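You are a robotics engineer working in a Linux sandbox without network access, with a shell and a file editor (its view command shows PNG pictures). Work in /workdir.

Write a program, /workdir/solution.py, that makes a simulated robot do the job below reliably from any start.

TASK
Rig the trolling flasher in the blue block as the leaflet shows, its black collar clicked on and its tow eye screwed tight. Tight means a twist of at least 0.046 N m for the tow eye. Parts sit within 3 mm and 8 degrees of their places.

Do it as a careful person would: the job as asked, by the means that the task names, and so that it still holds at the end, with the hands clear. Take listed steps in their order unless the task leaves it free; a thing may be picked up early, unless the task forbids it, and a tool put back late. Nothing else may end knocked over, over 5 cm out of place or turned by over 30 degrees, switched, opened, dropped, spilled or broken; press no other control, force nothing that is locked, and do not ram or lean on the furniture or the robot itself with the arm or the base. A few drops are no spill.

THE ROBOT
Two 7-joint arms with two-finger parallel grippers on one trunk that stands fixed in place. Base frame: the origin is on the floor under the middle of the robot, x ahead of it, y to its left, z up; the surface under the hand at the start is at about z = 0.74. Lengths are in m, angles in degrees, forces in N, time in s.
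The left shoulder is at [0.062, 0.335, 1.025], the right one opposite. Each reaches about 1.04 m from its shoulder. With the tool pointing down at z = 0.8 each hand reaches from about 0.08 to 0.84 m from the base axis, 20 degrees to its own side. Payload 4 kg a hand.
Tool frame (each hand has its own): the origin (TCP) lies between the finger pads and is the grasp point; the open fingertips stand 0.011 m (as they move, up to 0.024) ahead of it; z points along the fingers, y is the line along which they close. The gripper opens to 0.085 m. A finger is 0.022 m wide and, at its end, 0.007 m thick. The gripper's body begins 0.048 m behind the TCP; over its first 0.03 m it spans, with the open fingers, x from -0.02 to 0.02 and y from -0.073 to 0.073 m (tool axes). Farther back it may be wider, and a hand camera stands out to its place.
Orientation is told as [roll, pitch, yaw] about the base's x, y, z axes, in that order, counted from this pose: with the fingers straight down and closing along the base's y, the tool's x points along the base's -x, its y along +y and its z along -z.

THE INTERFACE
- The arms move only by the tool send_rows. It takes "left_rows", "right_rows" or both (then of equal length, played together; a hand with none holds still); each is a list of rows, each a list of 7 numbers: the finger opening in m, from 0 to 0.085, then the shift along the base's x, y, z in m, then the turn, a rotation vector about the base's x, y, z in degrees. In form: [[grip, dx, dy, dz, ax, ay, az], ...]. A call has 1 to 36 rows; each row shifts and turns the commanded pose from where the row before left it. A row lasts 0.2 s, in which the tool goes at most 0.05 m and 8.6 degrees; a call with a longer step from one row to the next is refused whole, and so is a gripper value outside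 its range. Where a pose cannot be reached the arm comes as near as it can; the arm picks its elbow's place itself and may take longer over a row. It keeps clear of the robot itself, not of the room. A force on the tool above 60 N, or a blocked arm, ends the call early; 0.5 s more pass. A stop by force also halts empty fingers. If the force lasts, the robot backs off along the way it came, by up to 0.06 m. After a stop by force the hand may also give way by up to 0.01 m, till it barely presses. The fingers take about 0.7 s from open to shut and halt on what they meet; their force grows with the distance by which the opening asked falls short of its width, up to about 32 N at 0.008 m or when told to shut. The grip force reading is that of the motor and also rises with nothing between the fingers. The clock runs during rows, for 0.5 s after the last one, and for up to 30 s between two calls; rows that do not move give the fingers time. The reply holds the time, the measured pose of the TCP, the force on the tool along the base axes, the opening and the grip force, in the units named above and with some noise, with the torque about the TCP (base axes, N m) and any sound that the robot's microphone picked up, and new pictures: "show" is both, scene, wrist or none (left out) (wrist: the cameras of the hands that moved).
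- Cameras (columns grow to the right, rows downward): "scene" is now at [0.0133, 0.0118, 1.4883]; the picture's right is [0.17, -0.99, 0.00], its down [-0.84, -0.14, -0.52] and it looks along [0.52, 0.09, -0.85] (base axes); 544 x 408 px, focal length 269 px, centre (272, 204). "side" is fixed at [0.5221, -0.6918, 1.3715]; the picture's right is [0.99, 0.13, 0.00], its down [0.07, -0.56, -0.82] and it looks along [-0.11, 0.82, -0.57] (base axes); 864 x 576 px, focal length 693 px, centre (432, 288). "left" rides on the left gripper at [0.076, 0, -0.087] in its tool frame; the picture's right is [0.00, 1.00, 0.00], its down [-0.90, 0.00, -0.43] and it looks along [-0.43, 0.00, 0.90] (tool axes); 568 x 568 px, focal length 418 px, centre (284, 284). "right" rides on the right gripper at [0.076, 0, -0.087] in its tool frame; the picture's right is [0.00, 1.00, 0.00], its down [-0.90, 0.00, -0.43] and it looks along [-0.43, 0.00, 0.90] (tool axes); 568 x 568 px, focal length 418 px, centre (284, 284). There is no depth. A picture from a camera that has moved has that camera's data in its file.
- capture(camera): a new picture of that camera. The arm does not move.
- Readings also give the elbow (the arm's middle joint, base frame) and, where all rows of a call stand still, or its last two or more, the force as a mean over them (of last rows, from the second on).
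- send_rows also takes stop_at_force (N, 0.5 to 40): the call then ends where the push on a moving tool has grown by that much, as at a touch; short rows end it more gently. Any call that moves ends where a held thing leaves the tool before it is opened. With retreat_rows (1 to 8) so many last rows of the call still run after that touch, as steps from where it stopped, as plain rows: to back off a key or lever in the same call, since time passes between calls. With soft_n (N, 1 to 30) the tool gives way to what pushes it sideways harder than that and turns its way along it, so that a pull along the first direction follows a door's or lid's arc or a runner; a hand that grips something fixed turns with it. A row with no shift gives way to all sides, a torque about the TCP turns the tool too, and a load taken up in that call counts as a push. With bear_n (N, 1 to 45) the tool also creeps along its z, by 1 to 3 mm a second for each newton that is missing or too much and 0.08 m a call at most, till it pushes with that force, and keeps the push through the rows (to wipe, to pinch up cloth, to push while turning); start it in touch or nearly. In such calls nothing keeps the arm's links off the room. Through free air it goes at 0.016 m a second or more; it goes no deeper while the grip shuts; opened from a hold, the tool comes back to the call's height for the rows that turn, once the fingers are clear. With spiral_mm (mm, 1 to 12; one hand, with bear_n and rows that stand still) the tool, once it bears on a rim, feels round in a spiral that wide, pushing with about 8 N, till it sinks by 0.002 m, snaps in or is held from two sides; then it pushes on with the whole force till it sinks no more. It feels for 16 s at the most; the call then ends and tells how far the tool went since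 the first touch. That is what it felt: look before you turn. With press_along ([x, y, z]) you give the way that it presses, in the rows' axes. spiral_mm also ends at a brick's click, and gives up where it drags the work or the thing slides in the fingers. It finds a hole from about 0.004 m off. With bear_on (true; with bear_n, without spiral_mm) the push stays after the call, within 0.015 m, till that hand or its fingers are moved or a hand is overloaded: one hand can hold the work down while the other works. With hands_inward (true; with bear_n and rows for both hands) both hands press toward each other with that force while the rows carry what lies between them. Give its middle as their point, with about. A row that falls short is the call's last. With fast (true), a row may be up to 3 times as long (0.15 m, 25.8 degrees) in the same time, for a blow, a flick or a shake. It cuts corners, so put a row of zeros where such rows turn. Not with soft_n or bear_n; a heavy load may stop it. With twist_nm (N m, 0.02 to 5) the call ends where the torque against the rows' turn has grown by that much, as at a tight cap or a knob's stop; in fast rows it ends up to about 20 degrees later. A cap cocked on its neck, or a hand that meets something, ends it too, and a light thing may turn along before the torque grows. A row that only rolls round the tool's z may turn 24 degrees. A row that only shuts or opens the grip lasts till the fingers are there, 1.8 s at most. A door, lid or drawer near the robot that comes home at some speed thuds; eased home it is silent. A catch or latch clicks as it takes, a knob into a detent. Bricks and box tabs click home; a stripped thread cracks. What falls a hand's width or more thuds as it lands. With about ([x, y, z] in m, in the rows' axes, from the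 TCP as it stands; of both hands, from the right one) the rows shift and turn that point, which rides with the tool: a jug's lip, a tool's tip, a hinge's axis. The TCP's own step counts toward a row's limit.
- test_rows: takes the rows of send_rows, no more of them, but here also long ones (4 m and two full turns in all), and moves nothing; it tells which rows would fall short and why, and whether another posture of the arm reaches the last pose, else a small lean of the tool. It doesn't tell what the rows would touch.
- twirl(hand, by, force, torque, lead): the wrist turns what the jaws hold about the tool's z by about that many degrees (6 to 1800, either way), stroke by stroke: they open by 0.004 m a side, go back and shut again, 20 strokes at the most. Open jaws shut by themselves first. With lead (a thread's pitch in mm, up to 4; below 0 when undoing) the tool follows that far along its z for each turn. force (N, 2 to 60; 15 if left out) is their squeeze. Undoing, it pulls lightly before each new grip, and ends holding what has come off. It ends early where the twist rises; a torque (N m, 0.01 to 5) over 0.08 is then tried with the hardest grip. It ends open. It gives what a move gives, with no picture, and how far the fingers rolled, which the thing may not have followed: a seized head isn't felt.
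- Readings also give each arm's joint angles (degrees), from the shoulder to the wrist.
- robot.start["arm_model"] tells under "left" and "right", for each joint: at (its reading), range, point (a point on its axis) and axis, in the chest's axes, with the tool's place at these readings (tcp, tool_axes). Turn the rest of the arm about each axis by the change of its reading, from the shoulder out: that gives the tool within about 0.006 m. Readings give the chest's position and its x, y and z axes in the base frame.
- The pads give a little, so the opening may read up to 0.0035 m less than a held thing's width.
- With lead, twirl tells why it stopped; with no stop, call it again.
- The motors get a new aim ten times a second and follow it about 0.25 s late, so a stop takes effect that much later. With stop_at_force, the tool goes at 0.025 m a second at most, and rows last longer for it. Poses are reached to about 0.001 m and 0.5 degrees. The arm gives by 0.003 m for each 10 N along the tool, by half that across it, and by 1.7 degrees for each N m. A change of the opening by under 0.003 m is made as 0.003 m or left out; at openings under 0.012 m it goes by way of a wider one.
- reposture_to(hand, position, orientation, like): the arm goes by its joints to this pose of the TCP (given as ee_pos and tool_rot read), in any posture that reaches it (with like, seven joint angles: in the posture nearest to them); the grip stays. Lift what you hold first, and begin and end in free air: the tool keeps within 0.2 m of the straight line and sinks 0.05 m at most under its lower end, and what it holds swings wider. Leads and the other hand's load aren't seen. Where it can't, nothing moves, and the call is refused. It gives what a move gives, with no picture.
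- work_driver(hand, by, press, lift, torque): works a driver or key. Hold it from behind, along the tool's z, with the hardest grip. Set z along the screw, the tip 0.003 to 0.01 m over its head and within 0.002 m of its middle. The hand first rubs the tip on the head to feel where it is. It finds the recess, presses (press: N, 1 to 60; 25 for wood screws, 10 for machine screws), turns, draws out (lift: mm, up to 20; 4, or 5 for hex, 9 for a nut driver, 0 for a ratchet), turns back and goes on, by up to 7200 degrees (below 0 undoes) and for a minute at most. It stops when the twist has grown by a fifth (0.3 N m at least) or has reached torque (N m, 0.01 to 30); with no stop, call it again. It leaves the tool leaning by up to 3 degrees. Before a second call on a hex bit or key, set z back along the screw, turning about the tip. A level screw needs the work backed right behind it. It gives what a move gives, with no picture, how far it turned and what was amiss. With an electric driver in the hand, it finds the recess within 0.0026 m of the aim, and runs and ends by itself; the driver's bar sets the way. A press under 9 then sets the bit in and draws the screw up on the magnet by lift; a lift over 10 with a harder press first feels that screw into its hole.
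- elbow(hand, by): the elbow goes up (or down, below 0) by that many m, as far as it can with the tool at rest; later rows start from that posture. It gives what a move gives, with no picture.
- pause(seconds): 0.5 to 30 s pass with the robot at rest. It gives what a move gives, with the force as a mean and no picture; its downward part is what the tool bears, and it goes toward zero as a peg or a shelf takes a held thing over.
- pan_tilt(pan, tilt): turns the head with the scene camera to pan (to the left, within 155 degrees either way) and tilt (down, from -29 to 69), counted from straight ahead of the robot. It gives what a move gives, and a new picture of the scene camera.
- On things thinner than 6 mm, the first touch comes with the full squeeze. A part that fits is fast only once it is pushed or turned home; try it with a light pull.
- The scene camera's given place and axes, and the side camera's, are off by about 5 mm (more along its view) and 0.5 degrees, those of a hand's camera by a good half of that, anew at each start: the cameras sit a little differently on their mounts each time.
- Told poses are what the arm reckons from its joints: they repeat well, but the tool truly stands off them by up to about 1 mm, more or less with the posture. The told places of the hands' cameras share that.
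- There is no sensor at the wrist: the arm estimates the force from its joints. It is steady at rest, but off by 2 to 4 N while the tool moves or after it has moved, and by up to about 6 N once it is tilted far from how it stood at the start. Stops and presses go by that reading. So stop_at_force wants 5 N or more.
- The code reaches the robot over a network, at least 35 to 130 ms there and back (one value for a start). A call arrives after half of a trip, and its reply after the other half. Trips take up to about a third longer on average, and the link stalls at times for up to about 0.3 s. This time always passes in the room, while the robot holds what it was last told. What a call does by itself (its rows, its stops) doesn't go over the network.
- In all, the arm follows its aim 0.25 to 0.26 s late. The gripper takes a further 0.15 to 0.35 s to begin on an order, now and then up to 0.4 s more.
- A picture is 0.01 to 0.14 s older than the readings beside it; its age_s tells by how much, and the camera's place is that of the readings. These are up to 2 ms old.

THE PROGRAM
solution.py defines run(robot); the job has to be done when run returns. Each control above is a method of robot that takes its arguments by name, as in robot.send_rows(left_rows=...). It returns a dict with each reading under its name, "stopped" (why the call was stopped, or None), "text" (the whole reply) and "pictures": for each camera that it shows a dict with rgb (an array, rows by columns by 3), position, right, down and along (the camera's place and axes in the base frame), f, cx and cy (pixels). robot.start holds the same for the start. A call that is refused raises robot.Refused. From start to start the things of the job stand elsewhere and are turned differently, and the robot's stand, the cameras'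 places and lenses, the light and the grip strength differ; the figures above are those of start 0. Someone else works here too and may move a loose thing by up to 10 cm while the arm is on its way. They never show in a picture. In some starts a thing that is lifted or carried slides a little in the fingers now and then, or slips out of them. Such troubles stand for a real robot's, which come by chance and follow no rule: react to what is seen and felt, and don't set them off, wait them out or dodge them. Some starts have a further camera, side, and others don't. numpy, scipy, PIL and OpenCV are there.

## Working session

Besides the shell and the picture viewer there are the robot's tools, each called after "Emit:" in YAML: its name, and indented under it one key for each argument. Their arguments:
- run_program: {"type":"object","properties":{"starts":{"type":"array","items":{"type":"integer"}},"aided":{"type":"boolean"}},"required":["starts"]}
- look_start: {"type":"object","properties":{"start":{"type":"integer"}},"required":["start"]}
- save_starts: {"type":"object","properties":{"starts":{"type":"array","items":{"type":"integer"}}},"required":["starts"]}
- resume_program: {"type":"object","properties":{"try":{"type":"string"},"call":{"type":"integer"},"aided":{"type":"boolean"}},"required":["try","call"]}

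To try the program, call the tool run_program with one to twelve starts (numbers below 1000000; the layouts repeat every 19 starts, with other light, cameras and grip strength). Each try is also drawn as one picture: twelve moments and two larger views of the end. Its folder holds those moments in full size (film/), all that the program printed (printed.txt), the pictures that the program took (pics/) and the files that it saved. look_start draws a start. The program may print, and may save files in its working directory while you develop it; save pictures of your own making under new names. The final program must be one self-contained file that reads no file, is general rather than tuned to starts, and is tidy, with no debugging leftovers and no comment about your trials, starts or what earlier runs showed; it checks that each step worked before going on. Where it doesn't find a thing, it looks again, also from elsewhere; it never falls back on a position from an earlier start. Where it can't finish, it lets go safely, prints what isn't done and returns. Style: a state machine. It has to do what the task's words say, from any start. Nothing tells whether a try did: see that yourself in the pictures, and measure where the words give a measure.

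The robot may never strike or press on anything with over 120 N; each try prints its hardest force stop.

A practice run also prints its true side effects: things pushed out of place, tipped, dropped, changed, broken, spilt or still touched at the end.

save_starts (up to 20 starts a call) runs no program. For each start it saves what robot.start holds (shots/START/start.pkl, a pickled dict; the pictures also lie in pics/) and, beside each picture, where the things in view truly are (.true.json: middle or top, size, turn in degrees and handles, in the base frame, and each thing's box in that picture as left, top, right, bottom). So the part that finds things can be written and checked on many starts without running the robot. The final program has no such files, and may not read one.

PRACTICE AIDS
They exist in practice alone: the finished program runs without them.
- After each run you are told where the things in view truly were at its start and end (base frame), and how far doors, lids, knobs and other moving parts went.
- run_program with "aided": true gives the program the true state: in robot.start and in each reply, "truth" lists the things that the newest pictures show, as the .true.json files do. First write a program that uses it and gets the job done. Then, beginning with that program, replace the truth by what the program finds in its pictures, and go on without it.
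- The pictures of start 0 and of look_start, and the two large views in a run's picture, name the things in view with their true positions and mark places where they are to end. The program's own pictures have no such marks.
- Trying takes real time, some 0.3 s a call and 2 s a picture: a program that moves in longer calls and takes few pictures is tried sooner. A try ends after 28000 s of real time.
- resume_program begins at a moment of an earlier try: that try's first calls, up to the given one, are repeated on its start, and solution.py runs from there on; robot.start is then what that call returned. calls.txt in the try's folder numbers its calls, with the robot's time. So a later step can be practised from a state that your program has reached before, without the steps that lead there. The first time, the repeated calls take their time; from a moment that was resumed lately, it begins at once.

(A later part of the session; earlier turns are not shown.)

```bash
cd /workdir; sed -n 520,1007p src/g_job.py
```

```text
        arm.slide(UP * 0.012, step=0.0015)
        arm.slide(UP * 0.02, step=0.005)

    # ------------------------------------------------------------ the shaft

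    def ways_to_block(self, arm, held):
        """For either way round of the tab, the tool's poses: two to look from, at the slot's mouth, in it, and drawn back."""
        goals = [self.block.pose @ Pose(UP * BLOCK.height, spin(angle)) @ held.inverse() for angle in (0, 180)]
        for goal in sorted(goals, key=lambda pose: self.strain(arm, pose)):
            looks = [goal.shifted(UP * 0.025 + way * goal.R[:, 1]) for way in (0.045, -0.045)]
            yield *looks, goal, goal.shifted(-UP * TAB_DEPTH), goal.shifted(self.way_out(goal) + UP * 0.007)

    def stand_shaft(self):
        """Puts the shaft's tab into the block's slot."""
        arm, block = self.arm, self.block
        for first, second, goal, *rest in self.ways_to_block(arm, arm.held):
            if self.go(arm, first, [second, goal, *rest]):
                break
        else:
            return self.lay_aside()
        views, prior = [arm.look(), arm.look(second)], block.pose
        rough = best_move(BLOCK, prior, views, shifts(*LEVEL * 0.005))
        block.pose, share = fit(BLOCK, rough, views, [0.003, 0.003, 0.0002], [0.01, 0.01, 2])
        note("block", block, prior, share, views)
        goal, mouth = block.pose @ prior.inverse() @ goal, block.pose.p[2] + BLOCK.height
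        arm.move(goal.shifted(UP * 0.015), step=0.02)
        for along, across in ((0, 0), (1.5, 0), (-1.5, 0), (0, 1.2), (0, -1.2), (3, 0), (-3, 0), (0, 2.4), (0, -2.4)):
            arm.settle(goal.shifted(block.pose.R @ [along * MM, across * MM, 0.004]), arm.held.p)
            depth = self.work_tab_in(mouth)
            if depth > TAB_DEPTH - 0.003:
                self.let_go(Pose(block.pose(UP * (BLOCK.height - TAB_DEPTH)), block.pose.R))
                self.shaft, self.felt = self.part, True
                return self.draw_back
            arm.slide(UP * (depth + 0.006), step=0.005)
        raise Trouble("the shaft does not go into the block")

    def work_tab_in(self, mouth):
        """Lowers the tab; where it sticks in the slot, twists it to and fro under a push. Tells how deep it has got."""
        arm = self.arm
        depth, twist = mouth - self.lower(TAB_DEPTH + 0.008, force=8)[2], 0
        log(arm, "in %.1f" % (depth / MM))
        for angle in (0, 2, -2, 4, -4, 7, -7, 0):
            if not 0.5 * MM < depth < TAB_DEPTH - 0.003:
                break
            foot = arm.pose(arm.held.p)
            arm.press(12 if depth < 0.005 else 20, -UP, swung(arm.aim, foot, angle - twist))
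            depth, twist = mouth - arm.pose(arm.held.p)[2], angle
            log(arm, "twisted %d: %.1f" % (angle, depth / MM))
        if depth > TAB_DEPTH - 0.003:
            arm.press(15, -UP)
            log(arm, "home %.1f" % ((mouth - arm.pose(arm.held.p)[2]) / MM))
        return depth

    def measure_shaft(self, views):
        """Measures the shaft's lean from the sides of its bare upper stretch."""
        height, last = self.stack_height(), self.rig[-1]
        pieces = [Rod(max(height / MM + 1, 150), SHAFT.height / MM - 0.5)]
        if SHAFT.height - height < 0.04:
            pieces += last.shape.raised(height - last.shape.height)
        bare = Shape(*pieces)
        upright = Pose(self.shaft.pose.p, self.block.pose.R)
        pivot = UP * TAB_DEPTH / 2
        rough = best_move(bare, upright, views, np.c_[np.zeros((2, 3)), LEVEL * np.radians(2.6)], pivot)
        pose, share = fit(bare, rough, views, 0.0001, [1.5, 1.5, 0.01], reaches=(2, 2), pivot=pivot)
        note("shaft", Thing(Kind("rod", bare, "", 0, 223, 0), pose), upright, share, views)
        if share < 0.45:
            raise Trouble("the shaft's tip is not to be seen")
        self.shaft.pose = Pose(upright.p, pose.R)

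    def stack_height(self, count=None):
        """How far up the shaft the parts on it reach, or the first of them."""
        return 25 * MM + sum(thing.kind.rise for thing in self.rig[1:count])

    def on_axis(self, thing):
        """Where a rigged thing sits if the shaft stands plumb."""
        height = self.stack_height(self.rig.index(thing)) - thing.kind.sink
        return Pose(self.shaft.pose.p + UP * height, spin(thing.pose.yaw))

    def on_shaft(self, height, az):
        """The tool pose that has the held part's foot at a height on the shaft, with the camera side toward az."""
        held, shaft = self.arm.held, self.shaft.pose
        axis = -UP if self.part.shape is EYE else held.axis
        R = hand(az, upright_tilt(axis))
        return pinching(shaft(UP * height), swing(R @ axis, shaft.axis) @ R, held.p)

    def lower_on_shaft(self, height, **options):
        """Lowers the held part along the shaft toward a height, and tells how far above that it has stopped."""
        shaft, arm = self.shaft.pose, self.arm
        foot = self.lower(shaft.local(arm.pose(arm.held.p))[2] - height, -shaft.axis, **options)
        log(arm, "lowered to %.1f: %.1f short" % (height / MM, (shaft.local(foot)[2] - height) / MM))
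        return shaft.local(foot)[2] - height

    # ------------------------------------------------------------ parts that go on the shaft

    def looks_at_tip(self, az):
        """Two poses from which the camera sees the shaft's tip beside the held part."""
        over = self.on_shaft(SHAFT.height + 0.014, az)
        back = -np.sign(hand_angles(over.R)[1] - 5) * heading(az)
        reach = max(0.045, norm(self.part.shape.corners[:, :2]).max() + 0.02)
        if back @ heading(az) > 0:
            reach = 0.015
        return [over.shifted(reach * back + way * heading(az + 90)) for way in (0.045, -0.045)]

    def can_thread(self):
        """Whether the hand clears the shaft and the parts on it, as the part now sits in the fingers."""
        tilt = upright_tilt(self.arm.held.axis)
        return 44 < tilt < 70 or -42 < tilt < -26

    def sides(self, seat):
        """From where the hand can come to the shaft, the best first; after a trouble, rather from another side."""
        arm = self.arm
        cloud, boxes = self.bench.cloud(self.part, *self.rig), hand_boxes(spread_for(arm.width))
        square, options = self.block.pose.yaw - (self.on_shaft(seat, 0) @ arm.held).yaw, []
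        for angle in range(0, 360, 10):
            az = square + angle
            low, looks = self.on_shaft(seat, az), self.looks_at_tip(az)
            away = low.shifted(self.way_out(low) + UP * 0.02)
            gap = min(self.bench.room(pose, boxes, cloud) for pose in (low, away))
            if gap > 3 * MM:
                cost = self.effort(arm, low) + max(self.strain(arm, pose) for pose in looks) + max(0, 0.02 - gap) / 0.003
                cost += {STAR: 12, CARRIER: 4}.get(self.part.shape, 0) * (angle % 90 > 0)
                cost += 5 * (self.troubles > 0 and self.side is not None and abs(wrap(az - self.side)) < 25)
                options.append((cost, az, (looks[0].shifted(UP * 0.02), *looks, self.on_shaft(SHAFT.height, az), low, away)))
        for _, az, poses in sorted(options, key=lambda option: option[0]):
            if self.reaches(arm, *poses):
                yield az, poses[1:]

    def way_out(self, pose):
        """The level step that takes open fingers off the shaft."""
        return -0.06 * unit(pose.axis * [1, 1, 0])

    def thread(self):
        """Puts the held part over the shaft's tip."""
        arm, shape = self.arm, self.part.shape
        top, seat, self.felt = SHAFT.height, self.seat_height(), False
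        for self.side, poses in itertools.islice(self.sides(seat), 8 * self.can_thread()):
            if self.go(arm, poses[0], poses[1:]):
                break
        else:
            return self.lay_aside()
        views = [arm.look(), arm.look(poses[1])]
        self.measure_shaft(views)
        self.check_hold(views)
        if not self.can_thread():
            return self.lay_aside()
        arm.move(self.on_shaft(top + 0.014, self.side), step=0.02)
        arm.settle(self.on_shaft(top + 0.004, self.side), arm.held.p)
        log(arm, "settled", self.on_shaft(top + 0.004, self.side))
        arm.heard = ""
        entry = min(0.014, top - seat - 0.002)
        if self.lower_on_shaft(top - entry, force=8) > max(entry - 0.005, 0.002):
            raise Trouble("the %s does not go over the shaft" % self.part.kind.name)
        note("entered", Thing(self.part.kind, arm.pose @ arm.held), None, 0, [arm.look()])
        return self.seat

    def seat(self):
        """Lowers the part onto the one below and lets go. If it slips, it slides there by itself."""
        arm, part = self.arm, self.part
        try:
            self.descend(self.seat_height())
            if part.shape is COLLAR:
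                self.push_till_click()
        except Trouble:
            if arm.load:
                raise
        self.let_go(Pose(self.shaft.pose(UP * self.seat_height()), (arm.pose @ arm.held).R))
        return self.press_collar if part.shape is COLLAR and not self.clicked else self.draw_back

    def seat_height(self):
        return self.stack_height() - self.part.kind.sink

    def descend(self, seat):
        """The star and the collar have to find the bush's boss on their way down, the hood the tips of the leaves.

        The other parts slide the last bit by themselves if the fingers meet the rig first.
        """
        arm, shape = self.arm, self.part.shape
        wide_bore, near = shape in (STAR, COLLAR), {COLLAR: 0.0045, STAR: 0.003, HOOD: 0.003}.get(shape, 0.02)
        if SHAFT.height - seat > 0.035:
            self.lower_on_shaft(seat + 0.018, step=0.005, force=10)
        for offset in np.r_[np.zeros((1, 3)), circle(4) * 1.2 * MM]:
            if wide_bore:
                arm.settle(self.on_shaft(seat + 0.013, self.side).shifted(offset), arm.held.p)
            else:
                arm.slide(offset)
            above = self.lower_on_shaft(seat - 0.005, step=0.0012, force=6) - 0.005
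            if above < near:
                self.felt = -0.003 < above < 0.0045
                return
            arm.slide(UP * 0.008 - offset * (not wide_bore), step=0.004)
        raise Trouble("the %s does not go down to its place" % self.part.kind.name)

    def push_till_click(self):
        arm = self.arm
        for force in (18, 30, 45):
            arm.heard = ""
            try:
                arm.press(force, -self.shaft.pose.axis, rest=8)
            finally:
                self.clicked = "snap" in arm.heard or "click" in arm.heard
            log(arm, "pushed %d" % force)
            if self.clicked:
                return

    def press_collar(self):
        """Presses the collar down with the fingertips, one on each side of the bush's boss, till it clicks."""
        arm, gap = self.arm, 0.017
        corner = np.array([-PAD_HALF, 0, fingertip(gap)])
        arm.slide(UP * 0.018, step=0.008)
        arm.grip = gap
        for back in (1.0, 3.0, -1.0):
            pose = pinching(self.part.pose(UP * COLLAR.height) - back * MM * heading(self.side), hand(self.side, THREAD_TILT), corner)
            arm.move(pose.shifted(UP * 0.02), step=0.01)
            arm.settle(pose.shifted(UP * 0.012), corner, rise=6 * MM)
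            arm.slide(-UP * 0.015, step=0.0012, stop_at_force=8)
            log(arm, "touch", pose)
            self.push_till_click()
            arm.slide(UP * 0.012, step=0.005)
            if self.clicked:
                break
        return self.draw_back

    def draw_back(self):
        """Takes the fingers off the shaft and looks whether the part is in its place."""
        arm, part = self.arm, self.part
        lifted = arm.aim.shifted(UP * 0.015)
        arm.move(lifted, step=0.008)
        arm.grip = max(arm.grip, 0.04)
        view = arm.look(lifted.shifted(self.way_out(lifted) + UP * 0.01), step=0.02)
        seen = presence(part, view, self.bench.board)
        note("rigged", part, None, seen, [view])
        return self.count_in() if seen > PLAIN or self.felt else self.check_shaft

    def check_shaft(self):
        """Looks whether a part that has slipped over the shaft has come down to its place."""
        arm, part = self.arm, self.part
        part.pose = Pose(self.shaft.pose(UP * self.seat_height()), self.block.pose.R)
        pose = Pose(part.pose.p + UP * 0.035 - 0.06 * heading(self.side), hand(self.side, THREAD_TILT))
        arm.set_grip(0.06, rest=3)
        self.travel(arm, pose)
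        view = arm.look()
        turns = [Thing(part.kind, part.pose @ Pose(R=spin(angle))) for angle in range(0, 90, 8 if part.shape in (STAR, CARRIER) else 90)]
        seen, part.pose = max([(presence(each, view, self.bench.board), each.pose) for each in turns], key=lambda each: each[0])
        note("checked", part, None, seen, [view])
        if seen < PLAIN:
            self.bench.forget(part)
            return self.survey
        return self.press_collar if part.shape is COLLAR and not self.clicked else self.count_in()

    # ------------------------------------------------------------ the leaves

    def leaf_seat(self, slot, turned=0.0):
        return self.rigged(CARRIER)[0].pose @ Pose(R=spin(90 * slot + turned)) @ Pose(LEAF_SEAT)

    def place_rotor(self, pose):
        self.rigged(CARRIER)[0].pose = pose
        for leaf in self.rigged(LEAF):
            leaf.pose = self.leaf_seat(leaf.slot)

    def measure_spinner(self, thing, views):
        """The pose of the star or the carrier, which turn freely on the shaft."""
        shape, prior, fits = thing.shape, self.on_axis(thing), []
        for angle in range(-45, 45, 5):
            rough = best_move(shape, prior @ Pose(R=spin(angle)), views, shifts(*LEVEL * 0.005))
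            fits.append(fit(shape, rough, views, [0.002, 0.002, 0.0012], [0.5, 0.5, 5], (4, 3, 2, 2)))
        pose, share = max(fits, key=lambda each: each[1])
        note("rotor", Thing(thing.kind, pose), thing.pose, share, views)
        return pose

    def askew(self, thing):
        return wrap(thing.pose.yaw - self.block.pose.yaw, 90)

    def over_slot(self, slot, turned=0.0):
        """The tool poses in which the held leaf is brought to a slot, the last with the leaf in its seat."""
        seat = self.leaf_seat(slot, turned)
        goal = seat @ self.arm.held.inverse()
        return [goal.shifted(UP * 0.03 + seat.R @ [0.015, 0.02, 0]), goal.shifted(UP * 0.028), goal]

    def slot_leaf(self):
        arm, part = self.arm, self.part
        empty = set(range(4)) - {leaf.slot for leaf in self.rigged(LEAF)}
        for slot in sorted(empty, key=lambda slot: self.strain(arm, self.over_slot(slot)[1])):
            poses = self.over_slot(slot)
            if self.go(arm, poses[0], poses[1:]):
                break
        else:
            raise Trouble("no slot for the leaf is within reach")
        self.place_rotor(self.measure_spinner(self.rigged(CARRIER)[0], [arm.look(), arm.look(poses[1])]))
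        if not self.sink_leaf(self.leaf_seat(slot)):
            raise Trouble("the leaf does not go into its slot")
        part.slot = slot
        self.turn_rotor(empty - {slot})
        self.let_go(self.leaf_seat(slot))
        arm.slide(UP * 0.025, step=0.008)
        view = self.glance(arm, part.pose.R @ [0.012, 0.03, 0], part.pose.R @ [0.012, -0.03, 0])
        found, share = fit(LEAF, part.pose, [view], 0.001, 3)
        note("rigged", Thing(part.kind, found), part.pose, share, [view])
        return self.count_in()

    def sink_leaf(self, seat):
        """Lowers the held leaf into a slot, trying a little to either side where it stands up; tells whether it is in."""
        arm = self.arm
        for aside in (0, 1.5, -1.5, 3, -3):
            arm.settle(seat @ Pose([0, aside * MM, 0.022]) @ arm.held.inverse(), arm.held.p, rise=6 * MM)
            note("over", Thing(self.part.kind, arm.pose @ arm.held), None, 0, [arm.look()])
            foot = self.lower(0.025, -seat.axis, step=0.0012, force=6)
            log(arm, "in %.1f" % ((foot - seat.p)[2] / MM))
            if foot[2] < seat.p[2] + 0.005:
                return True
            arm.slide(UP * (seat.p[2] + 0.024 - foot[2]), step=0.004)
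        return False

    def turn_rotor(self, empty):
        """Turns the carrier by the leaf in the fingers: to bring an empty slot near, at last to square it with the block."""
        arm, carrier, options = self.arm, self.rigged(CARRIER)[0], []
        for angle in np.arange(-90, 91, 15 if empty else 90) - self.askew(carrier):
            strain = min([self.strain(arm, self.over_slot(slot, angle)[1]) for slot in empty], default=0)
            options.append((max(0, strain - 1.5) + abs(angle) / 90, angle))
        start = carrier.pose.inverse() @ arm.aim.shifted(UP * 1.5 * MM)
        for _, angle in sorted(options):
            arc = [carrier.pose @ Pose(R=spin(each)) @ start for each in np.linspace(0, angle, int(abs(angle) / 4) + 2)]
            if self.roomy(arm, arm.chain.follow(arm.joints, arc + spread([arc[-1], arc[-1].shifted(UP * 0.04)]))):
                if abs(angle) > 2:
                    arm.move(*arc, rest=1)
                    log(arm, "turned %.0f" % angle)
                    self.place_rotor(carrier.pose @ Pose(R=spin(angle)))
                return

    # ------------------------------------------------------------ the tow eye

    def start_eye(self):
        """Sets the tow eye on the shaft's tip."""
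        arm, top = self.arm, SHAFT.height
        az = azimuth(self.shaft.pose.p - arm.chain.shoulder)
        over = self.on_shaft(top + 0.015, az)
        looks = [over.shifted(-0.01 * heading(az) + way * heading(az + 90)) for way in (0.04, -0.04)]
        self.travel(arm, looks[0], [looks[1], self.on_shaft(top - 0.012, az)])
        views = [arm.look(), arm.look(looks[1])]
        self.measure_shaft(views)
        self.check_hold(views)
        arm.move(self.on_shaft(top + 0.014, az), step=0.02)
        arm.settle(self.on_shaft(top + 0.004, az), arm.held.p)
        short = self.lower_on_shaft(top - 0.012, step=0.001, force=6)
        note("ontip", Thing(self.part.kind, arm.pose @ arm.held), None, 0, [arm.look()])
        if not 0.0015 < short < 0.0135:
            raise Trouble("the tow eye does not sit on the shaft's tip")
        return self.tighten

    def round_tip(self, az):
        """The tool pose that has the pads round the tow eye's body, if the shaft stands plumb."""
        return Pose(self.shaft.pose.p + UP * (SHAFT.height - 0.007 + fingertip(self.part.kind.width)), hand(az, 0))

    def twirl(self, by):
        """Screws the tow eye on, and tells whether it has come tight. The hand drifts in this, so it is led back after."""
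        arm = self.arm
        try:
            arm.read(self.robot.twirl(hand=arm.name, by=by, force=25, torque=TIGHT, lead=PITCH))
        except self.robot.Refused:
            arm.take_stock()
        arm.aim, arm.grip = arm.pose, arm.opening
        log(arm, "twirl")
        if arm.opening < 0.008:
            raise Trouble("the fingers have lost the tow eye")
        tight, goal = "torque asked for" in (arm.reply["stopped"] or ""), self.round_tip(hand_angles(arm.aim.R)[0])
        arm.move(Pose(arm.aim.p + np.clip(goal.p - arm.aim.p, -2 * MM, 2 * MM), goal.R), step=0.002, rest=1)
        return tight

    def tighten(self):
        """Screws the tow eye on till the twist has reached its mark twice running."""
        arm = self.arm
        arm.load, arm.lost = None, Pose(self.shaft.pose(UP * (SHAFT.height - 0.007)), self.shaft.pose.R)
        if not any(self.twirl(240) and self.twirl(60) for _ in range(20)):
            raise Trouble("the tow eye does not come tight")
        self.part.pose, arm.lost = arm.lost, None
        arm.set_grip(0.04, rest=3)
        arm.slide(UP * 0.04, step=0.01)
        return self.count_in()

    def feel_for_eye(self):
        """Shuts the fingers round the shaft's tip, to learn whether the tow eye sits there."""
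        arm = self.arm
        pose = self.round_tip(azimuth(self.shaft.pose.p - arm.chain.shoulder))
        arm.set_grip(0.04, rest=3)
        self.travel(arm, pose.shifted(UP * 0.035), [pose])
        arm.move(pose, step=0.004, stop_at_force=8)
        arm.set_grip(0.0, rest=3)
        log(arm, "felt")
        if abs(arm.opening - self.part.kind.width) < 0.003:
            return self.tighten
        arm.set_grip(0.04, rest=3)
        self.leave(arm)
        return self.survey

    # ------------------------------------------------------------ the star and the rotor, which turn freely

    def check_rig(self):
        """Looks at the finished rig from the side: do the star and the rotor stand as the leaflet shows them from above?"""
        spinners = self.rigged(STAR) + self.rigged(CARRIER)
        ways = [(0, [Pose(self.shaft.pose.p + 0.11 * (UP - heading(az)), hand(az, THREAD_TILT)) for az in (first, first + 40)])
                for first in range(0, 360, 20)]
        second = self.easiest(ways, OPEN)[1]
        views = [self.arm.look(), self.arm.look(second)]
        for view in views:
            view.covered |= HOOD.draw(view, self.on_axis(self.rigged(HOOD)[0]))
        spinners[0].pose = self.measure_spinner(spinners[0], views)
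        self.place_rotor(self.measure_spinner(spinners[1], views))
        self.part = next((thing for thing in spinners if abs(self.askew(thing)) > 4), None)
        self.square = self.part is None
        self.handlings += 1
        return self.finish if self.square or self.handlings > 10 else self.turn_square

    def easiest(self, ways, opening):
        """Takes a hand to the start of the easiest of some ways, each given with its cost, and gives that way."""
        options = [(cost + max(self.effort(arm, pose) for pose in poses), arm, poses) for cost, poses in ways for arm in self.arms]
        for _, arm, poses in sorted(options, key=lambda option: option[0]):
            if self.reaches(arm, *poses):
                arm.set_grip(opening, rest=3)
                if self.go(arm, poses[0], poses[1:]):
                    self.arm = arm
                    return poses
        raise Trouble("there is no way to the rig")

    def turn_square(self):
        """Takes an arm of the star or of the carrier loosely between the fingers and leads it round the shaft."""
        part, ways, askew = self.part, [], self.askew(self.part)
        first, radius, height, gap = (45, 0.054, 0, 0.014) if part.shape is STAR else (0, 0.031, 0.012, 0.009)
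        for az, share, tilt in itertools.product(part.pose.yaw + first + np.arange(0, 360, 90), (1, 0.5, 0.3), (THREAD_TILT, 62)):
            start = pinching(part.pose.p + UP * height - radius * heading(az), hand(az, tilt), pinch_point(gap, 6 * MM, tilt))
            angle = -share * askew - 2 * np.sign(askew)
            arc = [swung(start, part.pose.p, each) for each in np.linspace(0, angle, int(abs(angle) / 2) + 2)]
            outside = [pose.shifted(0.6 * self.way_out(pose)) for pose in (start, arc[-1])]
            ways.append((4 / share + tilt / 10, [outside[0], *arc, outside[1]]))
        _, start, *arc, _ = self.easiest(ways, gap + 0.012)
        arm = self.arm
        if arm.move(start, step=0.005, stop_at_force=8):
            arm.set_grip(gap, rest=4)
            arm.move(*arc, rest=2)
            log(arm, "swung %.0f" % wrap(arc[-1].yaw - start.yaw))
            arm.set_grip(gap + 0.012, rest=3)
        arm.slide(0.6 * self.way_out(arm.aim), step=0.012)
        return self.check_rig

    # ------------------------------------------------------------ troubles and the end

    def lay_aside(self):
        return self.put_back if self.part.kind.perch else self.set_down

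    def recover(self):
        """Gets clear. A part still in the fingers is tried again, at times with a new grip; a lost one is looked for."""
        arm, part = self.arm, self.part
        if not arm:
            return self.survey
        arm.take_stock()
        over_shaft = arm.lost and self.shaft and self.from_block(arm.lost(part.shape.middle)) < 0.03
        if arm.lost:
            self.bench.forget(part)
        if not arm.load:
            arm.lost = None
            arm.set_grip(max(arm.grip, spread_for(arm.width)), rest=3)
        self.leave(arm)
        if arm.load:
            return self.place() if self.troubles % 3 else self.lay_aside()
        if over_shaft and part.shape is EYE:
            return self.feel_for_eye
        return self.check_shaft if over_shaft and self.side is not None and part.shape is not LEAF else self.survey

    def finish(self):
        """Puts down what is held, takes the hands away and tells what is left undone."""
        for step in (lambda: self.lay_aside()(), self.set_down, self.let_down):
            with contextlib.suppress(Trouble, self.robot.Refused):
                if self.arm and self.arm.load:
                    self.leave(self.arm)
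                    step()
        for arm in self.arms:
            with contextlib.suppress(Trouble, self.robot.Refused):
                self.park(arm)
        left = ORDER[len(self.rig):] + ["clicking the collar on"] * (bool(self.rigged(COLLAR)) and not self.clicked)
        left += ["setting the star and the rotor square"] * (not self.square)
        print("Not done: %s." % ", ".join(left) if left else "The flasher is rigged.")

    def let_down(self):
        """Lowers what is held onto whatever is below, and lets go."""
        self.lower(self.arm.pose.p[2] - TABLE_Z, step=0.004)
        self.let_go(self.arm.pose @ self.arm.held)


def run(robot):
    Rigger(robot).run()
```

```bash
cd /workdir; cat src/e2_survey.py
```

```text
# ---------------------------------------------------------------- finding things

def tints(rgb):
    """Log ratios of red to green and of green to blue, and log brightness."""
    r, g, b = np.moveaxis(np.log(np.asarray(rgb, np.float32) + 6), -1, 0)
    return np.stack([r - g, g - b, (r + g + b) / 3], -1)


def fixed_view(picture):
    return View(picture, Pose(picture["position"], np.array([picture[axis] for axis in ("right", "down", "along")]).T))


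def find_board(view):
    """Roughly where the board lies: the patch of its size that is warmest against what is round it."""
    cell = 0.005
    x, y = np.mgrid[0:1.1:cell, -0.9:0.9:cell]
    uv = view.project(np.dstack([x, y, np.full_like(x, BOARD_Z)]))
    tint = tints(sample(view.rgb, uv))
    warmth = tint[..., 0] + tint[..., 1]
    seen = view.contains(uv)
    warmth = np.clip(warmth - np.median(warmth[seen]), -0.25, 0.35) * seen
    size = tuple(np.round(BOARD.corners.max(0)[1::-1] * 2 / cell).astype(int))
    wider = (size[0] + 12, size[1] + 12)
    best = (-np.inf, None)
    for yaw in range(-20, 21, 2):
        to_grid = cv2.getRotationMatrix2D((x.shape[1] / 2, x.shape[0] / 2), yaw, 1)
        turned = cv2.warpAffine(warmth, to_grid, x.shape[::-1], flags=cv2.WARP_INVERSE_MAP)
        merit = 2 * cv2.boxFilter(turned, -1, size, normalize=False) - cv2.boxFilter(turned, -1, wider, normalize=False)
        row, column = np.unravel_index(merit.argmax(), merit.shape)
        if merit.max() > best[0]:
            column, row = to_grid @ [column, row, 1]
            best = merit.max(), Pose([x[0, 0] + row * cell, y[0, 0] + column * cell, BOARD_Z], spin(yaw))
    return best[1]


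HUES = {"wood": (0.0, 0.0, 0.035, 0.04), "brown": (0.15, 0.05, 0.07, 0.08), "table": (-0.32, -0.18, 0.04, 0.04),
        "grey": (-0.12, -0.22, 0.055, 0.07), "blue": (-0.29, -0.43, 0.045, 0.05), "orange": (0.53, 0.3, 0.11, 0.25),
        "red": (1.0, -0.08, 0.25, 0.12), "green": (-0.62, 0.6, 0.17, 0.22), "brass": (0.03, 0.55, 0.09, 0.22)}


def colour_maps(view, board):
    """How likely each pixel has each colour. Hues are means and spreads of the tints, counted from the board's."""
    tint = tints(cv2.GaussianBlur(view.rgb, (0, 0), 0.6))
    on_board = (BOARD.draw(view, board) > 0) & (view.covered == 0)
    a, b, light = np.moveaxis(tint - np.median(tint[on_board] if on_board.any() else tint[0], axis=0), -1, 0)
    odds = {name: (1 + (((a - a0) / da) ** 2 + ((b - b0) / db) ** 2) / 8) ** -5 / np.sqrt(da * db)
            for name, (a0, b0, da, db) in HUES.items()}
    total = sum(odds.values())
    maps = {name: (each / total).astype(np.float32) for name, each in odds.items()}
    blurred_rim = cv2.morphologyEx(BOARD.draw(view, board), cv2.MORPH_GRADIENT, np.ones((3, 3))) > 0
    maps["grey"][blurred_rim] *= 0.5
    maps["silver"] = maps["grey"] + maps["wood"] * np.clip((-a / 2 - b - 0.07) / 0.05, 0, 1) * ~blurred_rim
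    maps["white"] = maps["grey"] * np.clip((light + 0.7) / 0.3, 0, 1)
    maps["black"] = maps["grey"] * np.clip((-0.3 - light) / 0.3, 0, 1)
    maps["paper"] = (1 - maps["table"]) * (view.hit(np.dstack(np.meshgrid(*map(np.arange, view.size))), BOARD_Z)[..., 0] > board.p[0] + 0.155)
    maps["foreign"] = 1 - maps["wood"] - maps["brown"] - maps["table"] - maps["blue"]
    return maps


def some(points, count):
    return points[np.random.default_rng(0).permutation(len(points))[:count]]


def probes(shape, R):
    """Points of a shape that has these axes, and points just outside its plan; from the floor under its middle."""
    pose = shape.resting(R, np.zeros(3), 0.0)
    face = shape.showing(R)
    cloud, plan, inner = pose(face.cloud), Plan(face, pose), []
    for piece in face.pieces:
        points = (pose @ piece.place)(piece.cloud())
        depths = -plan.outside(points)
        inner.append(points[depths >= min(1.99 * MM, depths.max() / 2, depths.max())])
    around = some(plan.around(3 * MM), 80)
    nearest = norm(around[:, None] - cloud[:, :2]).argmin(1)
    return some(np.concatenate(inner), 80), np.c_[around, cloud[nearest, 2]], cloud


class Search:
    """Looks for things in some pictures, over a patch of the bench that is cut into cells."""

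    LAYER, LAYERS = 4 * MM, 27

    def __init__(self, bench, views, middle, half, cell, misleading=()):
        self.bench, self.views, self.cell = bench, [copy.copy(view) for view in views], cell
        self.misleading = misleading
        self.maps = [colour_maps(view, bench.board) for view in views]
        for view in self.views:
            view.bench = bench
        self.corner, self.counts = middle[:2] - half, (2 * np.broadcast_to(half, 2) / cell).astype(int)
        self.spots = np.c_[self.corner + cell * np.argwhere(np.ones(self.counts)), np.zeros(self.counts.prod())]
        self.floor = np.where(bench.inset(self.spots) > 2 * MM, BOARD_Z, TABLE_Z).reshape(self.counts)

    def explain(self, *bodies):
        """Takes the pixels of known things out of the search."""
        for view, body in itertools.product(self.views, bodies):
            if view.camera.local(body.pose(body.shape.corners))[:, 2].min() > 0.01:
                view.covered = view.covered | cv2.dilate(body.shape.draw(view, body.pose), np.ones((5, 5), np.uint8))

    def explain_room(self):
        """Takes wide grey or blue areas beside the board out of the search."""
        for view, maps in zip(self.views, self.maps):
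            size = int(0.032 * view.f / (view.camera.p[2] - TABLE_Z)) | 1
            beside = (maps["grey"] + maps["blue"] > 0.5) & (BOARD.draw(view, self.bench.board) == 0)
            wide = cv2.blur(beside.astype(np.float32), (size, size)) > 0.9
            view.covered = view.covered | cv2.dilate(wide.astype(np.uint8), np.ones((size + 4, size + 4), np.uint8))

    def volume(self, colour):
        """For each cell at each height, how much the pictures agree that it has a colour."""
        sums = np.zeros((self.LAYERS, *self.counts, 2), np.float32)
        for view, maps in zip(self.views, self.maps):
            seen = np.dstack([maps[colour], np.ones_like(maps[colour])]) * (view.covered == 0)[..., None]
            lens = np.array([[view.f, 0, view.centre[0]], [0, view.f, view.centre[1]], [0, 0, 1]]) @ view.camera.R.T
            beside = seen * (1 - BOARD.draw(view, self.bench.board))[..., None]
            for k, z in enumerate(TABLE_Z + self.LAYER * np.arange(self.LAYERS)):
                origin = at_height(self.corner, z) - view.camera.p
                sums[k] += cv2.warpPerspective(seen if z > BOARD_Z - 3 * MM else beside, lens @ np.c_[[0, self.cell, 0], [self.cell, 0, 0], origin],
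                                               self.counts[::-1].tolist(), flags=cv2.WARP_INVERSE_MAP | cv2.INTER_LINEAR)
        return sums[..., 0] / (sums[..., 1] + 0.15)

    def cells(self, spots, points):
        index = np.round((spots[:, None, :2] + points[:, :2] - self.corner) / self.cell).astype(int)
        return np.clip(index[..., 0], 0, self.counts[0] - 1), np.clip(index[..., 1], 0, self.counts[1] - 1)

    def read(self, volume, spots, heights, points):
        layer = np.round((heights[:, None] + points[:, 2] - TABLE_Z) / self.LAYER).astype(int)
        return volume[(np.clip(layer, 0, self.LAYERS - 1), *self.cells(spots, points))]

    def best_place(self, kind, way, spots, inside, outside):
        """Where a part that lies in a certain way agrees best with the colours: the merit and the pose."""
        inner, around, cloud = probes(kind.shape, way.R)
        low = np.r_[some(cloud[cloud[:, 2] < BOARD_Z - TABLE_Z], 150), np.zeros((1, 3))]

        def ground(spots):
            return self.bench.floor(spots) if way.downhill is None else np.full(len(spots), TABLE_Z)

        floor = ground(spots) + way.lift
        rough = self.read(inside, spots, floor, inner[:12]).mean(1) - self.read(outside, spots, floor, around[::8]).mean(1)
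        spots = spots[np.argsort(-rough)[:400]]
        for step in min(kind.shape.radius, 0.064) * np.array([1 / 8, 1 / 16, 1 / 32, 0, 0]):
            floor = (self.floor[self.cells(spots, low)] - low[:, 2]).max(1)
            steady = abs(floor - ground(spots)) < 4 * MM
            floor += way.lift
            merit = self.read(inside, spots, floor, inner).mean(1) * (1 - self.read(outside, spots, floor, around).mean(1))
            merit *= steady * self.trust(spots)
            best = merit.argmax()
            found = merit[best], kind.shape.resting(way.R, spots[best], floor[best])
            spots = spots[best] + np.mgrid[-3:4, -3:4, 0:1].reshape(3, -1).T * max(step, self.cell / 2)
        return found

    def trust(self, spots):
        """Less for the places where a closer look has shown nothing."""
        return np.prod([1 - 0.4 * (norm((spots - place)[..., :2]) < 0.015) for place in self.misleading], axis=0)

    def guesses(self, kind, fallen):
        """For each way that a part may lie: the merit of its best place, the pose there and the odds of that way."""
        radius, inside, outside = kind.shape.radius, self.volume(kind.colour), self.volume(kind.unlike) ** 2
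        layers = int((kind.shape.height + kind.perch) / self.LAYER) + 7
        near = cv2.dilate(inside[:layers].max(0), np.ones((int(min(radius, 0.04) / self.cell) | 1,) * 2)) > 0.5
        spots, found = self.spots[near.ravel()], []
        for way in fallen_ways(kind) if fallen and kind.perch else usual_ways(kind, self.bench.board):
            places = spots[self.bench.inset(spots) > 0.02] if way.lift else spots
            if way.downhill is not None:
                reach = way.downhill * radius
                places = spots[(self.bench.inset(spots + reach) < 0) & (self.bench.inset(spots - reach) > 0)]
            if len(places):
                found.append((*self.best_place(kind, way, places, inside, outside), way.odds))
        return sorted(found, key=lambda guess: -guess[0] * guess[2])

    def agreement(self, kind, pose):
        """How well a part's outline encloses its colour, with bare ground round it."""
        shape, sums = kind.shape.showing(pose.R), np.full((2, 2), 1e-6)
        for view, maps in zip(self.views, self.maps):
            uv = view.project(pose(shape.corners))
            gap = int(min(2.5 * MM * view.f / norm(pose.p - view.camera.p), 10)) + 2
            low, high = (np.clip(corner, 0, view.size).astype(int) for corner in (uv.min(0) - gap, uv.max(0) + gap + 1))
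            if np.all(high > low):
                crop, blank = np.s_[low[1]:high[1], low[0]:high[0]], np.zeros((high - low)[::-1], np.uint8)
                inside, free = shape.draw(view, pose, blank.copy(), low), view.covered[crop] == 0
                if pose(shape.corners)[:, 2].min() < BOARD_Z - 0.008 and self.bench.inset(pose(shape.middle)) < 0:
                    free &= BOARD.draw(view, self.bench.board, blank, low) == 0
                away = cv2.distanceTransform(1 - inside, cv2.DIST_L2, 3)
                for k, (zone, likely) in enumerate(((away == 0, maps[kind.colour][crop]),
                                                    ((away > 1) & (away <= gap), 1 - maps[kind.unlike][crop] ** 2))):
                    sums[k] += likely[zone & free].sum(), (zone & free).sum()
        return np.prod(sums[:, 0] / (sums[:, 1] + 3))

    def rate(self, kind, pose, odds=1.0, loose=False):
        """Fits a guess to the pictures; gives how well it then agrees with them, and its pose.

        A part that is level is kept so, unless it is let loose.
        """
        close = self.cell < 1.5 * MM
        level = not loose and (abs(pose.R[2]).max() if kind.perch else abs(pose.axis[2])) > 0.999
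        if kind.shape is SHAFT:
            pose = best_move(SHAFT, pose, self.views, shifts(pose.axis * 0.025, np.cross(UP, pose.axis) * 0.002))
        elif close and kind.shape.radius > 0.02:
            pose = best_move(kind.shape, pose, self.views, shifts(*LEVEL * 0.004))
        shift = np.array([2, 2, 3 if kind.perch and not level else 1]) * MM
        for _ in range(2 if kind.perch and not level else 1):
            pose, share = fit(kind.shape.showing(pose.R), pose, self.views, shift, [0.01, 0.01, 5] if level else 6,
                              (9, 6, 4, 2, 2) if close else (4, 3, 2, 2))
        return odds * self.trust(pose(kind.shape.middle)) * np.sqrt(share * self.agreement(kind, pose)), pose

    def find(self, kind, fallen=False, known=()):
        """The most likely part of a kind, which may still be at a known pose; and how well it fits the pictures."""
        guesses = self.guesses(kind, fallen)
        count = 60 if self.cell < 1.5 * MM else 30 if fallen else 8
        tries = [(pose, odds) for k, (merit, pose, odds) in enumerate(guesses)
                 if merit > 0.6 * guesses[0][0] and (k < count or odds == 1 and k < 3 * count)]
        rated = [self.rate(kind, *each) for each in tries + [(pose, 0.95) for pose in known]]
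        if not rated:
            return None, 0.0
        quality, pose = max(rated, key=lambda each: each[0])
        if fallen and kind.shape is SHAFT:
            quality, pose = max((self.rate(kind, end @ Pose(R=spin(roll))) for end in (pose, reversed_pose(SHAFT, pose))
                                 for roll in (0, 45, 90, 135)), key=lambda each: each[0])
        elif fallen:
            quality, pose = max((quality, pose), self.rate(kind, pose, 0.9, loose=True), key=lambda each: each[0])
        return Thing(kind, pose, fallen), quality

    def find_anywhere(self, kind, fallen=False):
        """Like find, but a doubtful match has to hold its own against the best ones elsewhere."""
        options, misleading = [self.find(kind, fallen)], self.misleading
        while len(options) < 3 and 0 < options[-1][1] < kind.sure + 0.15:
            self.misleading = [*self.misleading, options[-1][0].middle]
            options.append(self.find(kind, fallen))
        self.misleading = misleading
        return max(options, key=lambda option: option[1])


# A way to lie: the part's axes, how likely that is, how high something holds it up, and where it leans off the board.
Way = collections.namedtuple("Way", "R odds lift downhill", defaults=(1, 0.0, None))


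def usual_ways(kind, board):
    """The ways a part may be found: on its stand if it has one, else on its foot, on its side or leaning."""
    shape = kind.shape
    if shape is SHAFT:
        return [Way(spin(board.yaw + yaw) @ pitch(90), lift=kind.perch) for yaw in range(0, 360, 90)]
    yaws = {STAR: range(0, 90, 6), CARRIER: range(0, 90, 9), EYE: range(0, 180, 45), BLOCK: (0, 90),
            LEAFLET: range(-30, 31, 2)}.get(shape, (0,))
    upright = [spin(board.yaw + yaw) for yaw in yaws]
    ways = [Way(R, lift=kind.perch) for R in upright]
    if shape not in (STAR, BLOCK, LEAF, LEAFLET):
        rolls = {EYE: {90: 0.99, 45: 0.9, 135: 0.9, 0: 0.9}, CARRIER: {45: 0.9}}.get(shape, {0: 0.9})
        step = 5 if shape is TUBE else 15
        for yaw, angle, roll in itertools.product(range(0, 180 if kind.reversible else 360, step), {90, kind.lying}, rolls):
            ways.append(Way(spin(yaw) @ pitch(angle) @ spin(roll), rolls[roll]))
    if shape in (CARRIER, HOOD, COLLAR):
        for side, angle, R in itertools.product(board.yaw + np.arange(0, 360, 90), (15, 25, 35), upright):
            ways.append(Way(tipped(side, angle) @ R, 0.95, downhill=heading(side)))
    return ways


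def fallen_ways(kind):
    """The ways a part that belongs on a stand may lie once it has been dropped."""
    if kind.shape is SHAFT:
        return [Way(spin(yaw) @ pitch(angle), lift=lift * MM)
                for yaw in range(0, 360, 2) for angle, lift in ((90, 0), (90, 8), (90, 22), (83, 0), (97, 0))]
    if kind.shape is STAR:
        ways = [Way(spin(yaw), lift=lift) for yaw in range(0, 90, 6) for lift in (0, kind.perch)]
        return ways + [Way(tipped(side, angle) @ spin(yaw), 0.9, lift * MM) for yaw in range(0, 90, 10)
                       for side in range(0, 360, 45) for angle, lift in ((12, 0), (24, 0), (15, 10))]
    ways = [Way(spin(yaw) @ pitch(90) @ spin(roll), odds, lift * MM) for yaw in range(0, 180, 9)
            for roll, lift, odds in ((90, 0, 1), (90, 21, 0.9), (0, 0, 0.9), (30, 0, 0.9), (60, 0, 0.9), (120, 0, 0.9), (150, 0, 0.9))]
    return ways + [Way(spin(yaw) @ pitch(angle) @ spin(90), 0.9) for yaw in range(0, 360, 12) for angle in (75, 55, 30)]


def fit_fallen_shaft(prior, views):
    """Measures a shaft that has been dropped; its tab tells how it is rolled."""
    spot = UP * KINDS["shaft"].hold
    pose = best_move(SHAFT, prior, views, shifts(prior.axis * 0.015, np.cross(UP, prior.axis) * 0.004))
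    pose = fit(SHAFT, pose, views, 0.003, 2, pivot=spot)[0]
    rolls = [fit(TAB, pose @ Pose(R=spin(roll)), views, 0.0007, 4, (4, 3, 2, 2)) for roll in range(0, 180, 15)]
    tab = max(rolls, key=lambda each: each[1])[0]
    return fit(SHAFT, Pose(tab.p, swing(tab.axis, pose.axis) @ tab.R), views, 0.001, 1, (3, 2, 2), pivot=spot)


def presence(thing, view, board):
    """How plainly a picture shows a thing at its pose, by its edges and its colour."""
    shape = thing.shape.showing(thing.pose.R)
    pose, share = fit(shape, thing.pose, [view], [0.0007, 0.0007, 0.001], [1, 1, 4])
    inside = (shape.draw(view, pose) > 0) & (view.covered == 0)
    return share * colour_maps(view, board)[thing.kind.colour][inside].sum() / (inside.sum() + 1)


def read_leaf(pose, views):
    """Turns a leaf's frame so that x is toward its smooth edge and y is its printed face.

    That face has a stripe along the smooth edge; from the other face the jagged edge looks rough.
    """
    angles, radii = np.radians(np.linspace(-32, 32, 130)), 59.4 - np.array([[-0.5], [0.5], [3.6], [8]])
    stripe, rough = np.zeros(2), np.zeros(2)
    for k, side in enumerate((1, -1)):
        points = pose(np.dstack([side * (radii * np.cos(angles) - 43.9), 0 * radii * angles, 40 + radii * np.sin(angles)]) * MM)
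        red = np.concatenate([np.log(sample(view.rgb, view.project(points))[..., 0] + 6.0) for view in views], axis=1)
        stripe[k], rough[k] = np.median(red[3] - red[2]), np.median(abs(red[:2, 4:] - red[:2, :-4]).max(0))
    printed = stripe.max() > 0.25
    x = np.array([1, -1])[stripe.argmax() if printed else rough.argmin()]
    y = np.sign(pose.local(views[0].camera.p)[1]) * (1 if printed else -1)
    return pose @ Pose(LEAF.middle, np.diag([x, y, x * y])) @ Pose(-LEAF.middle)
```

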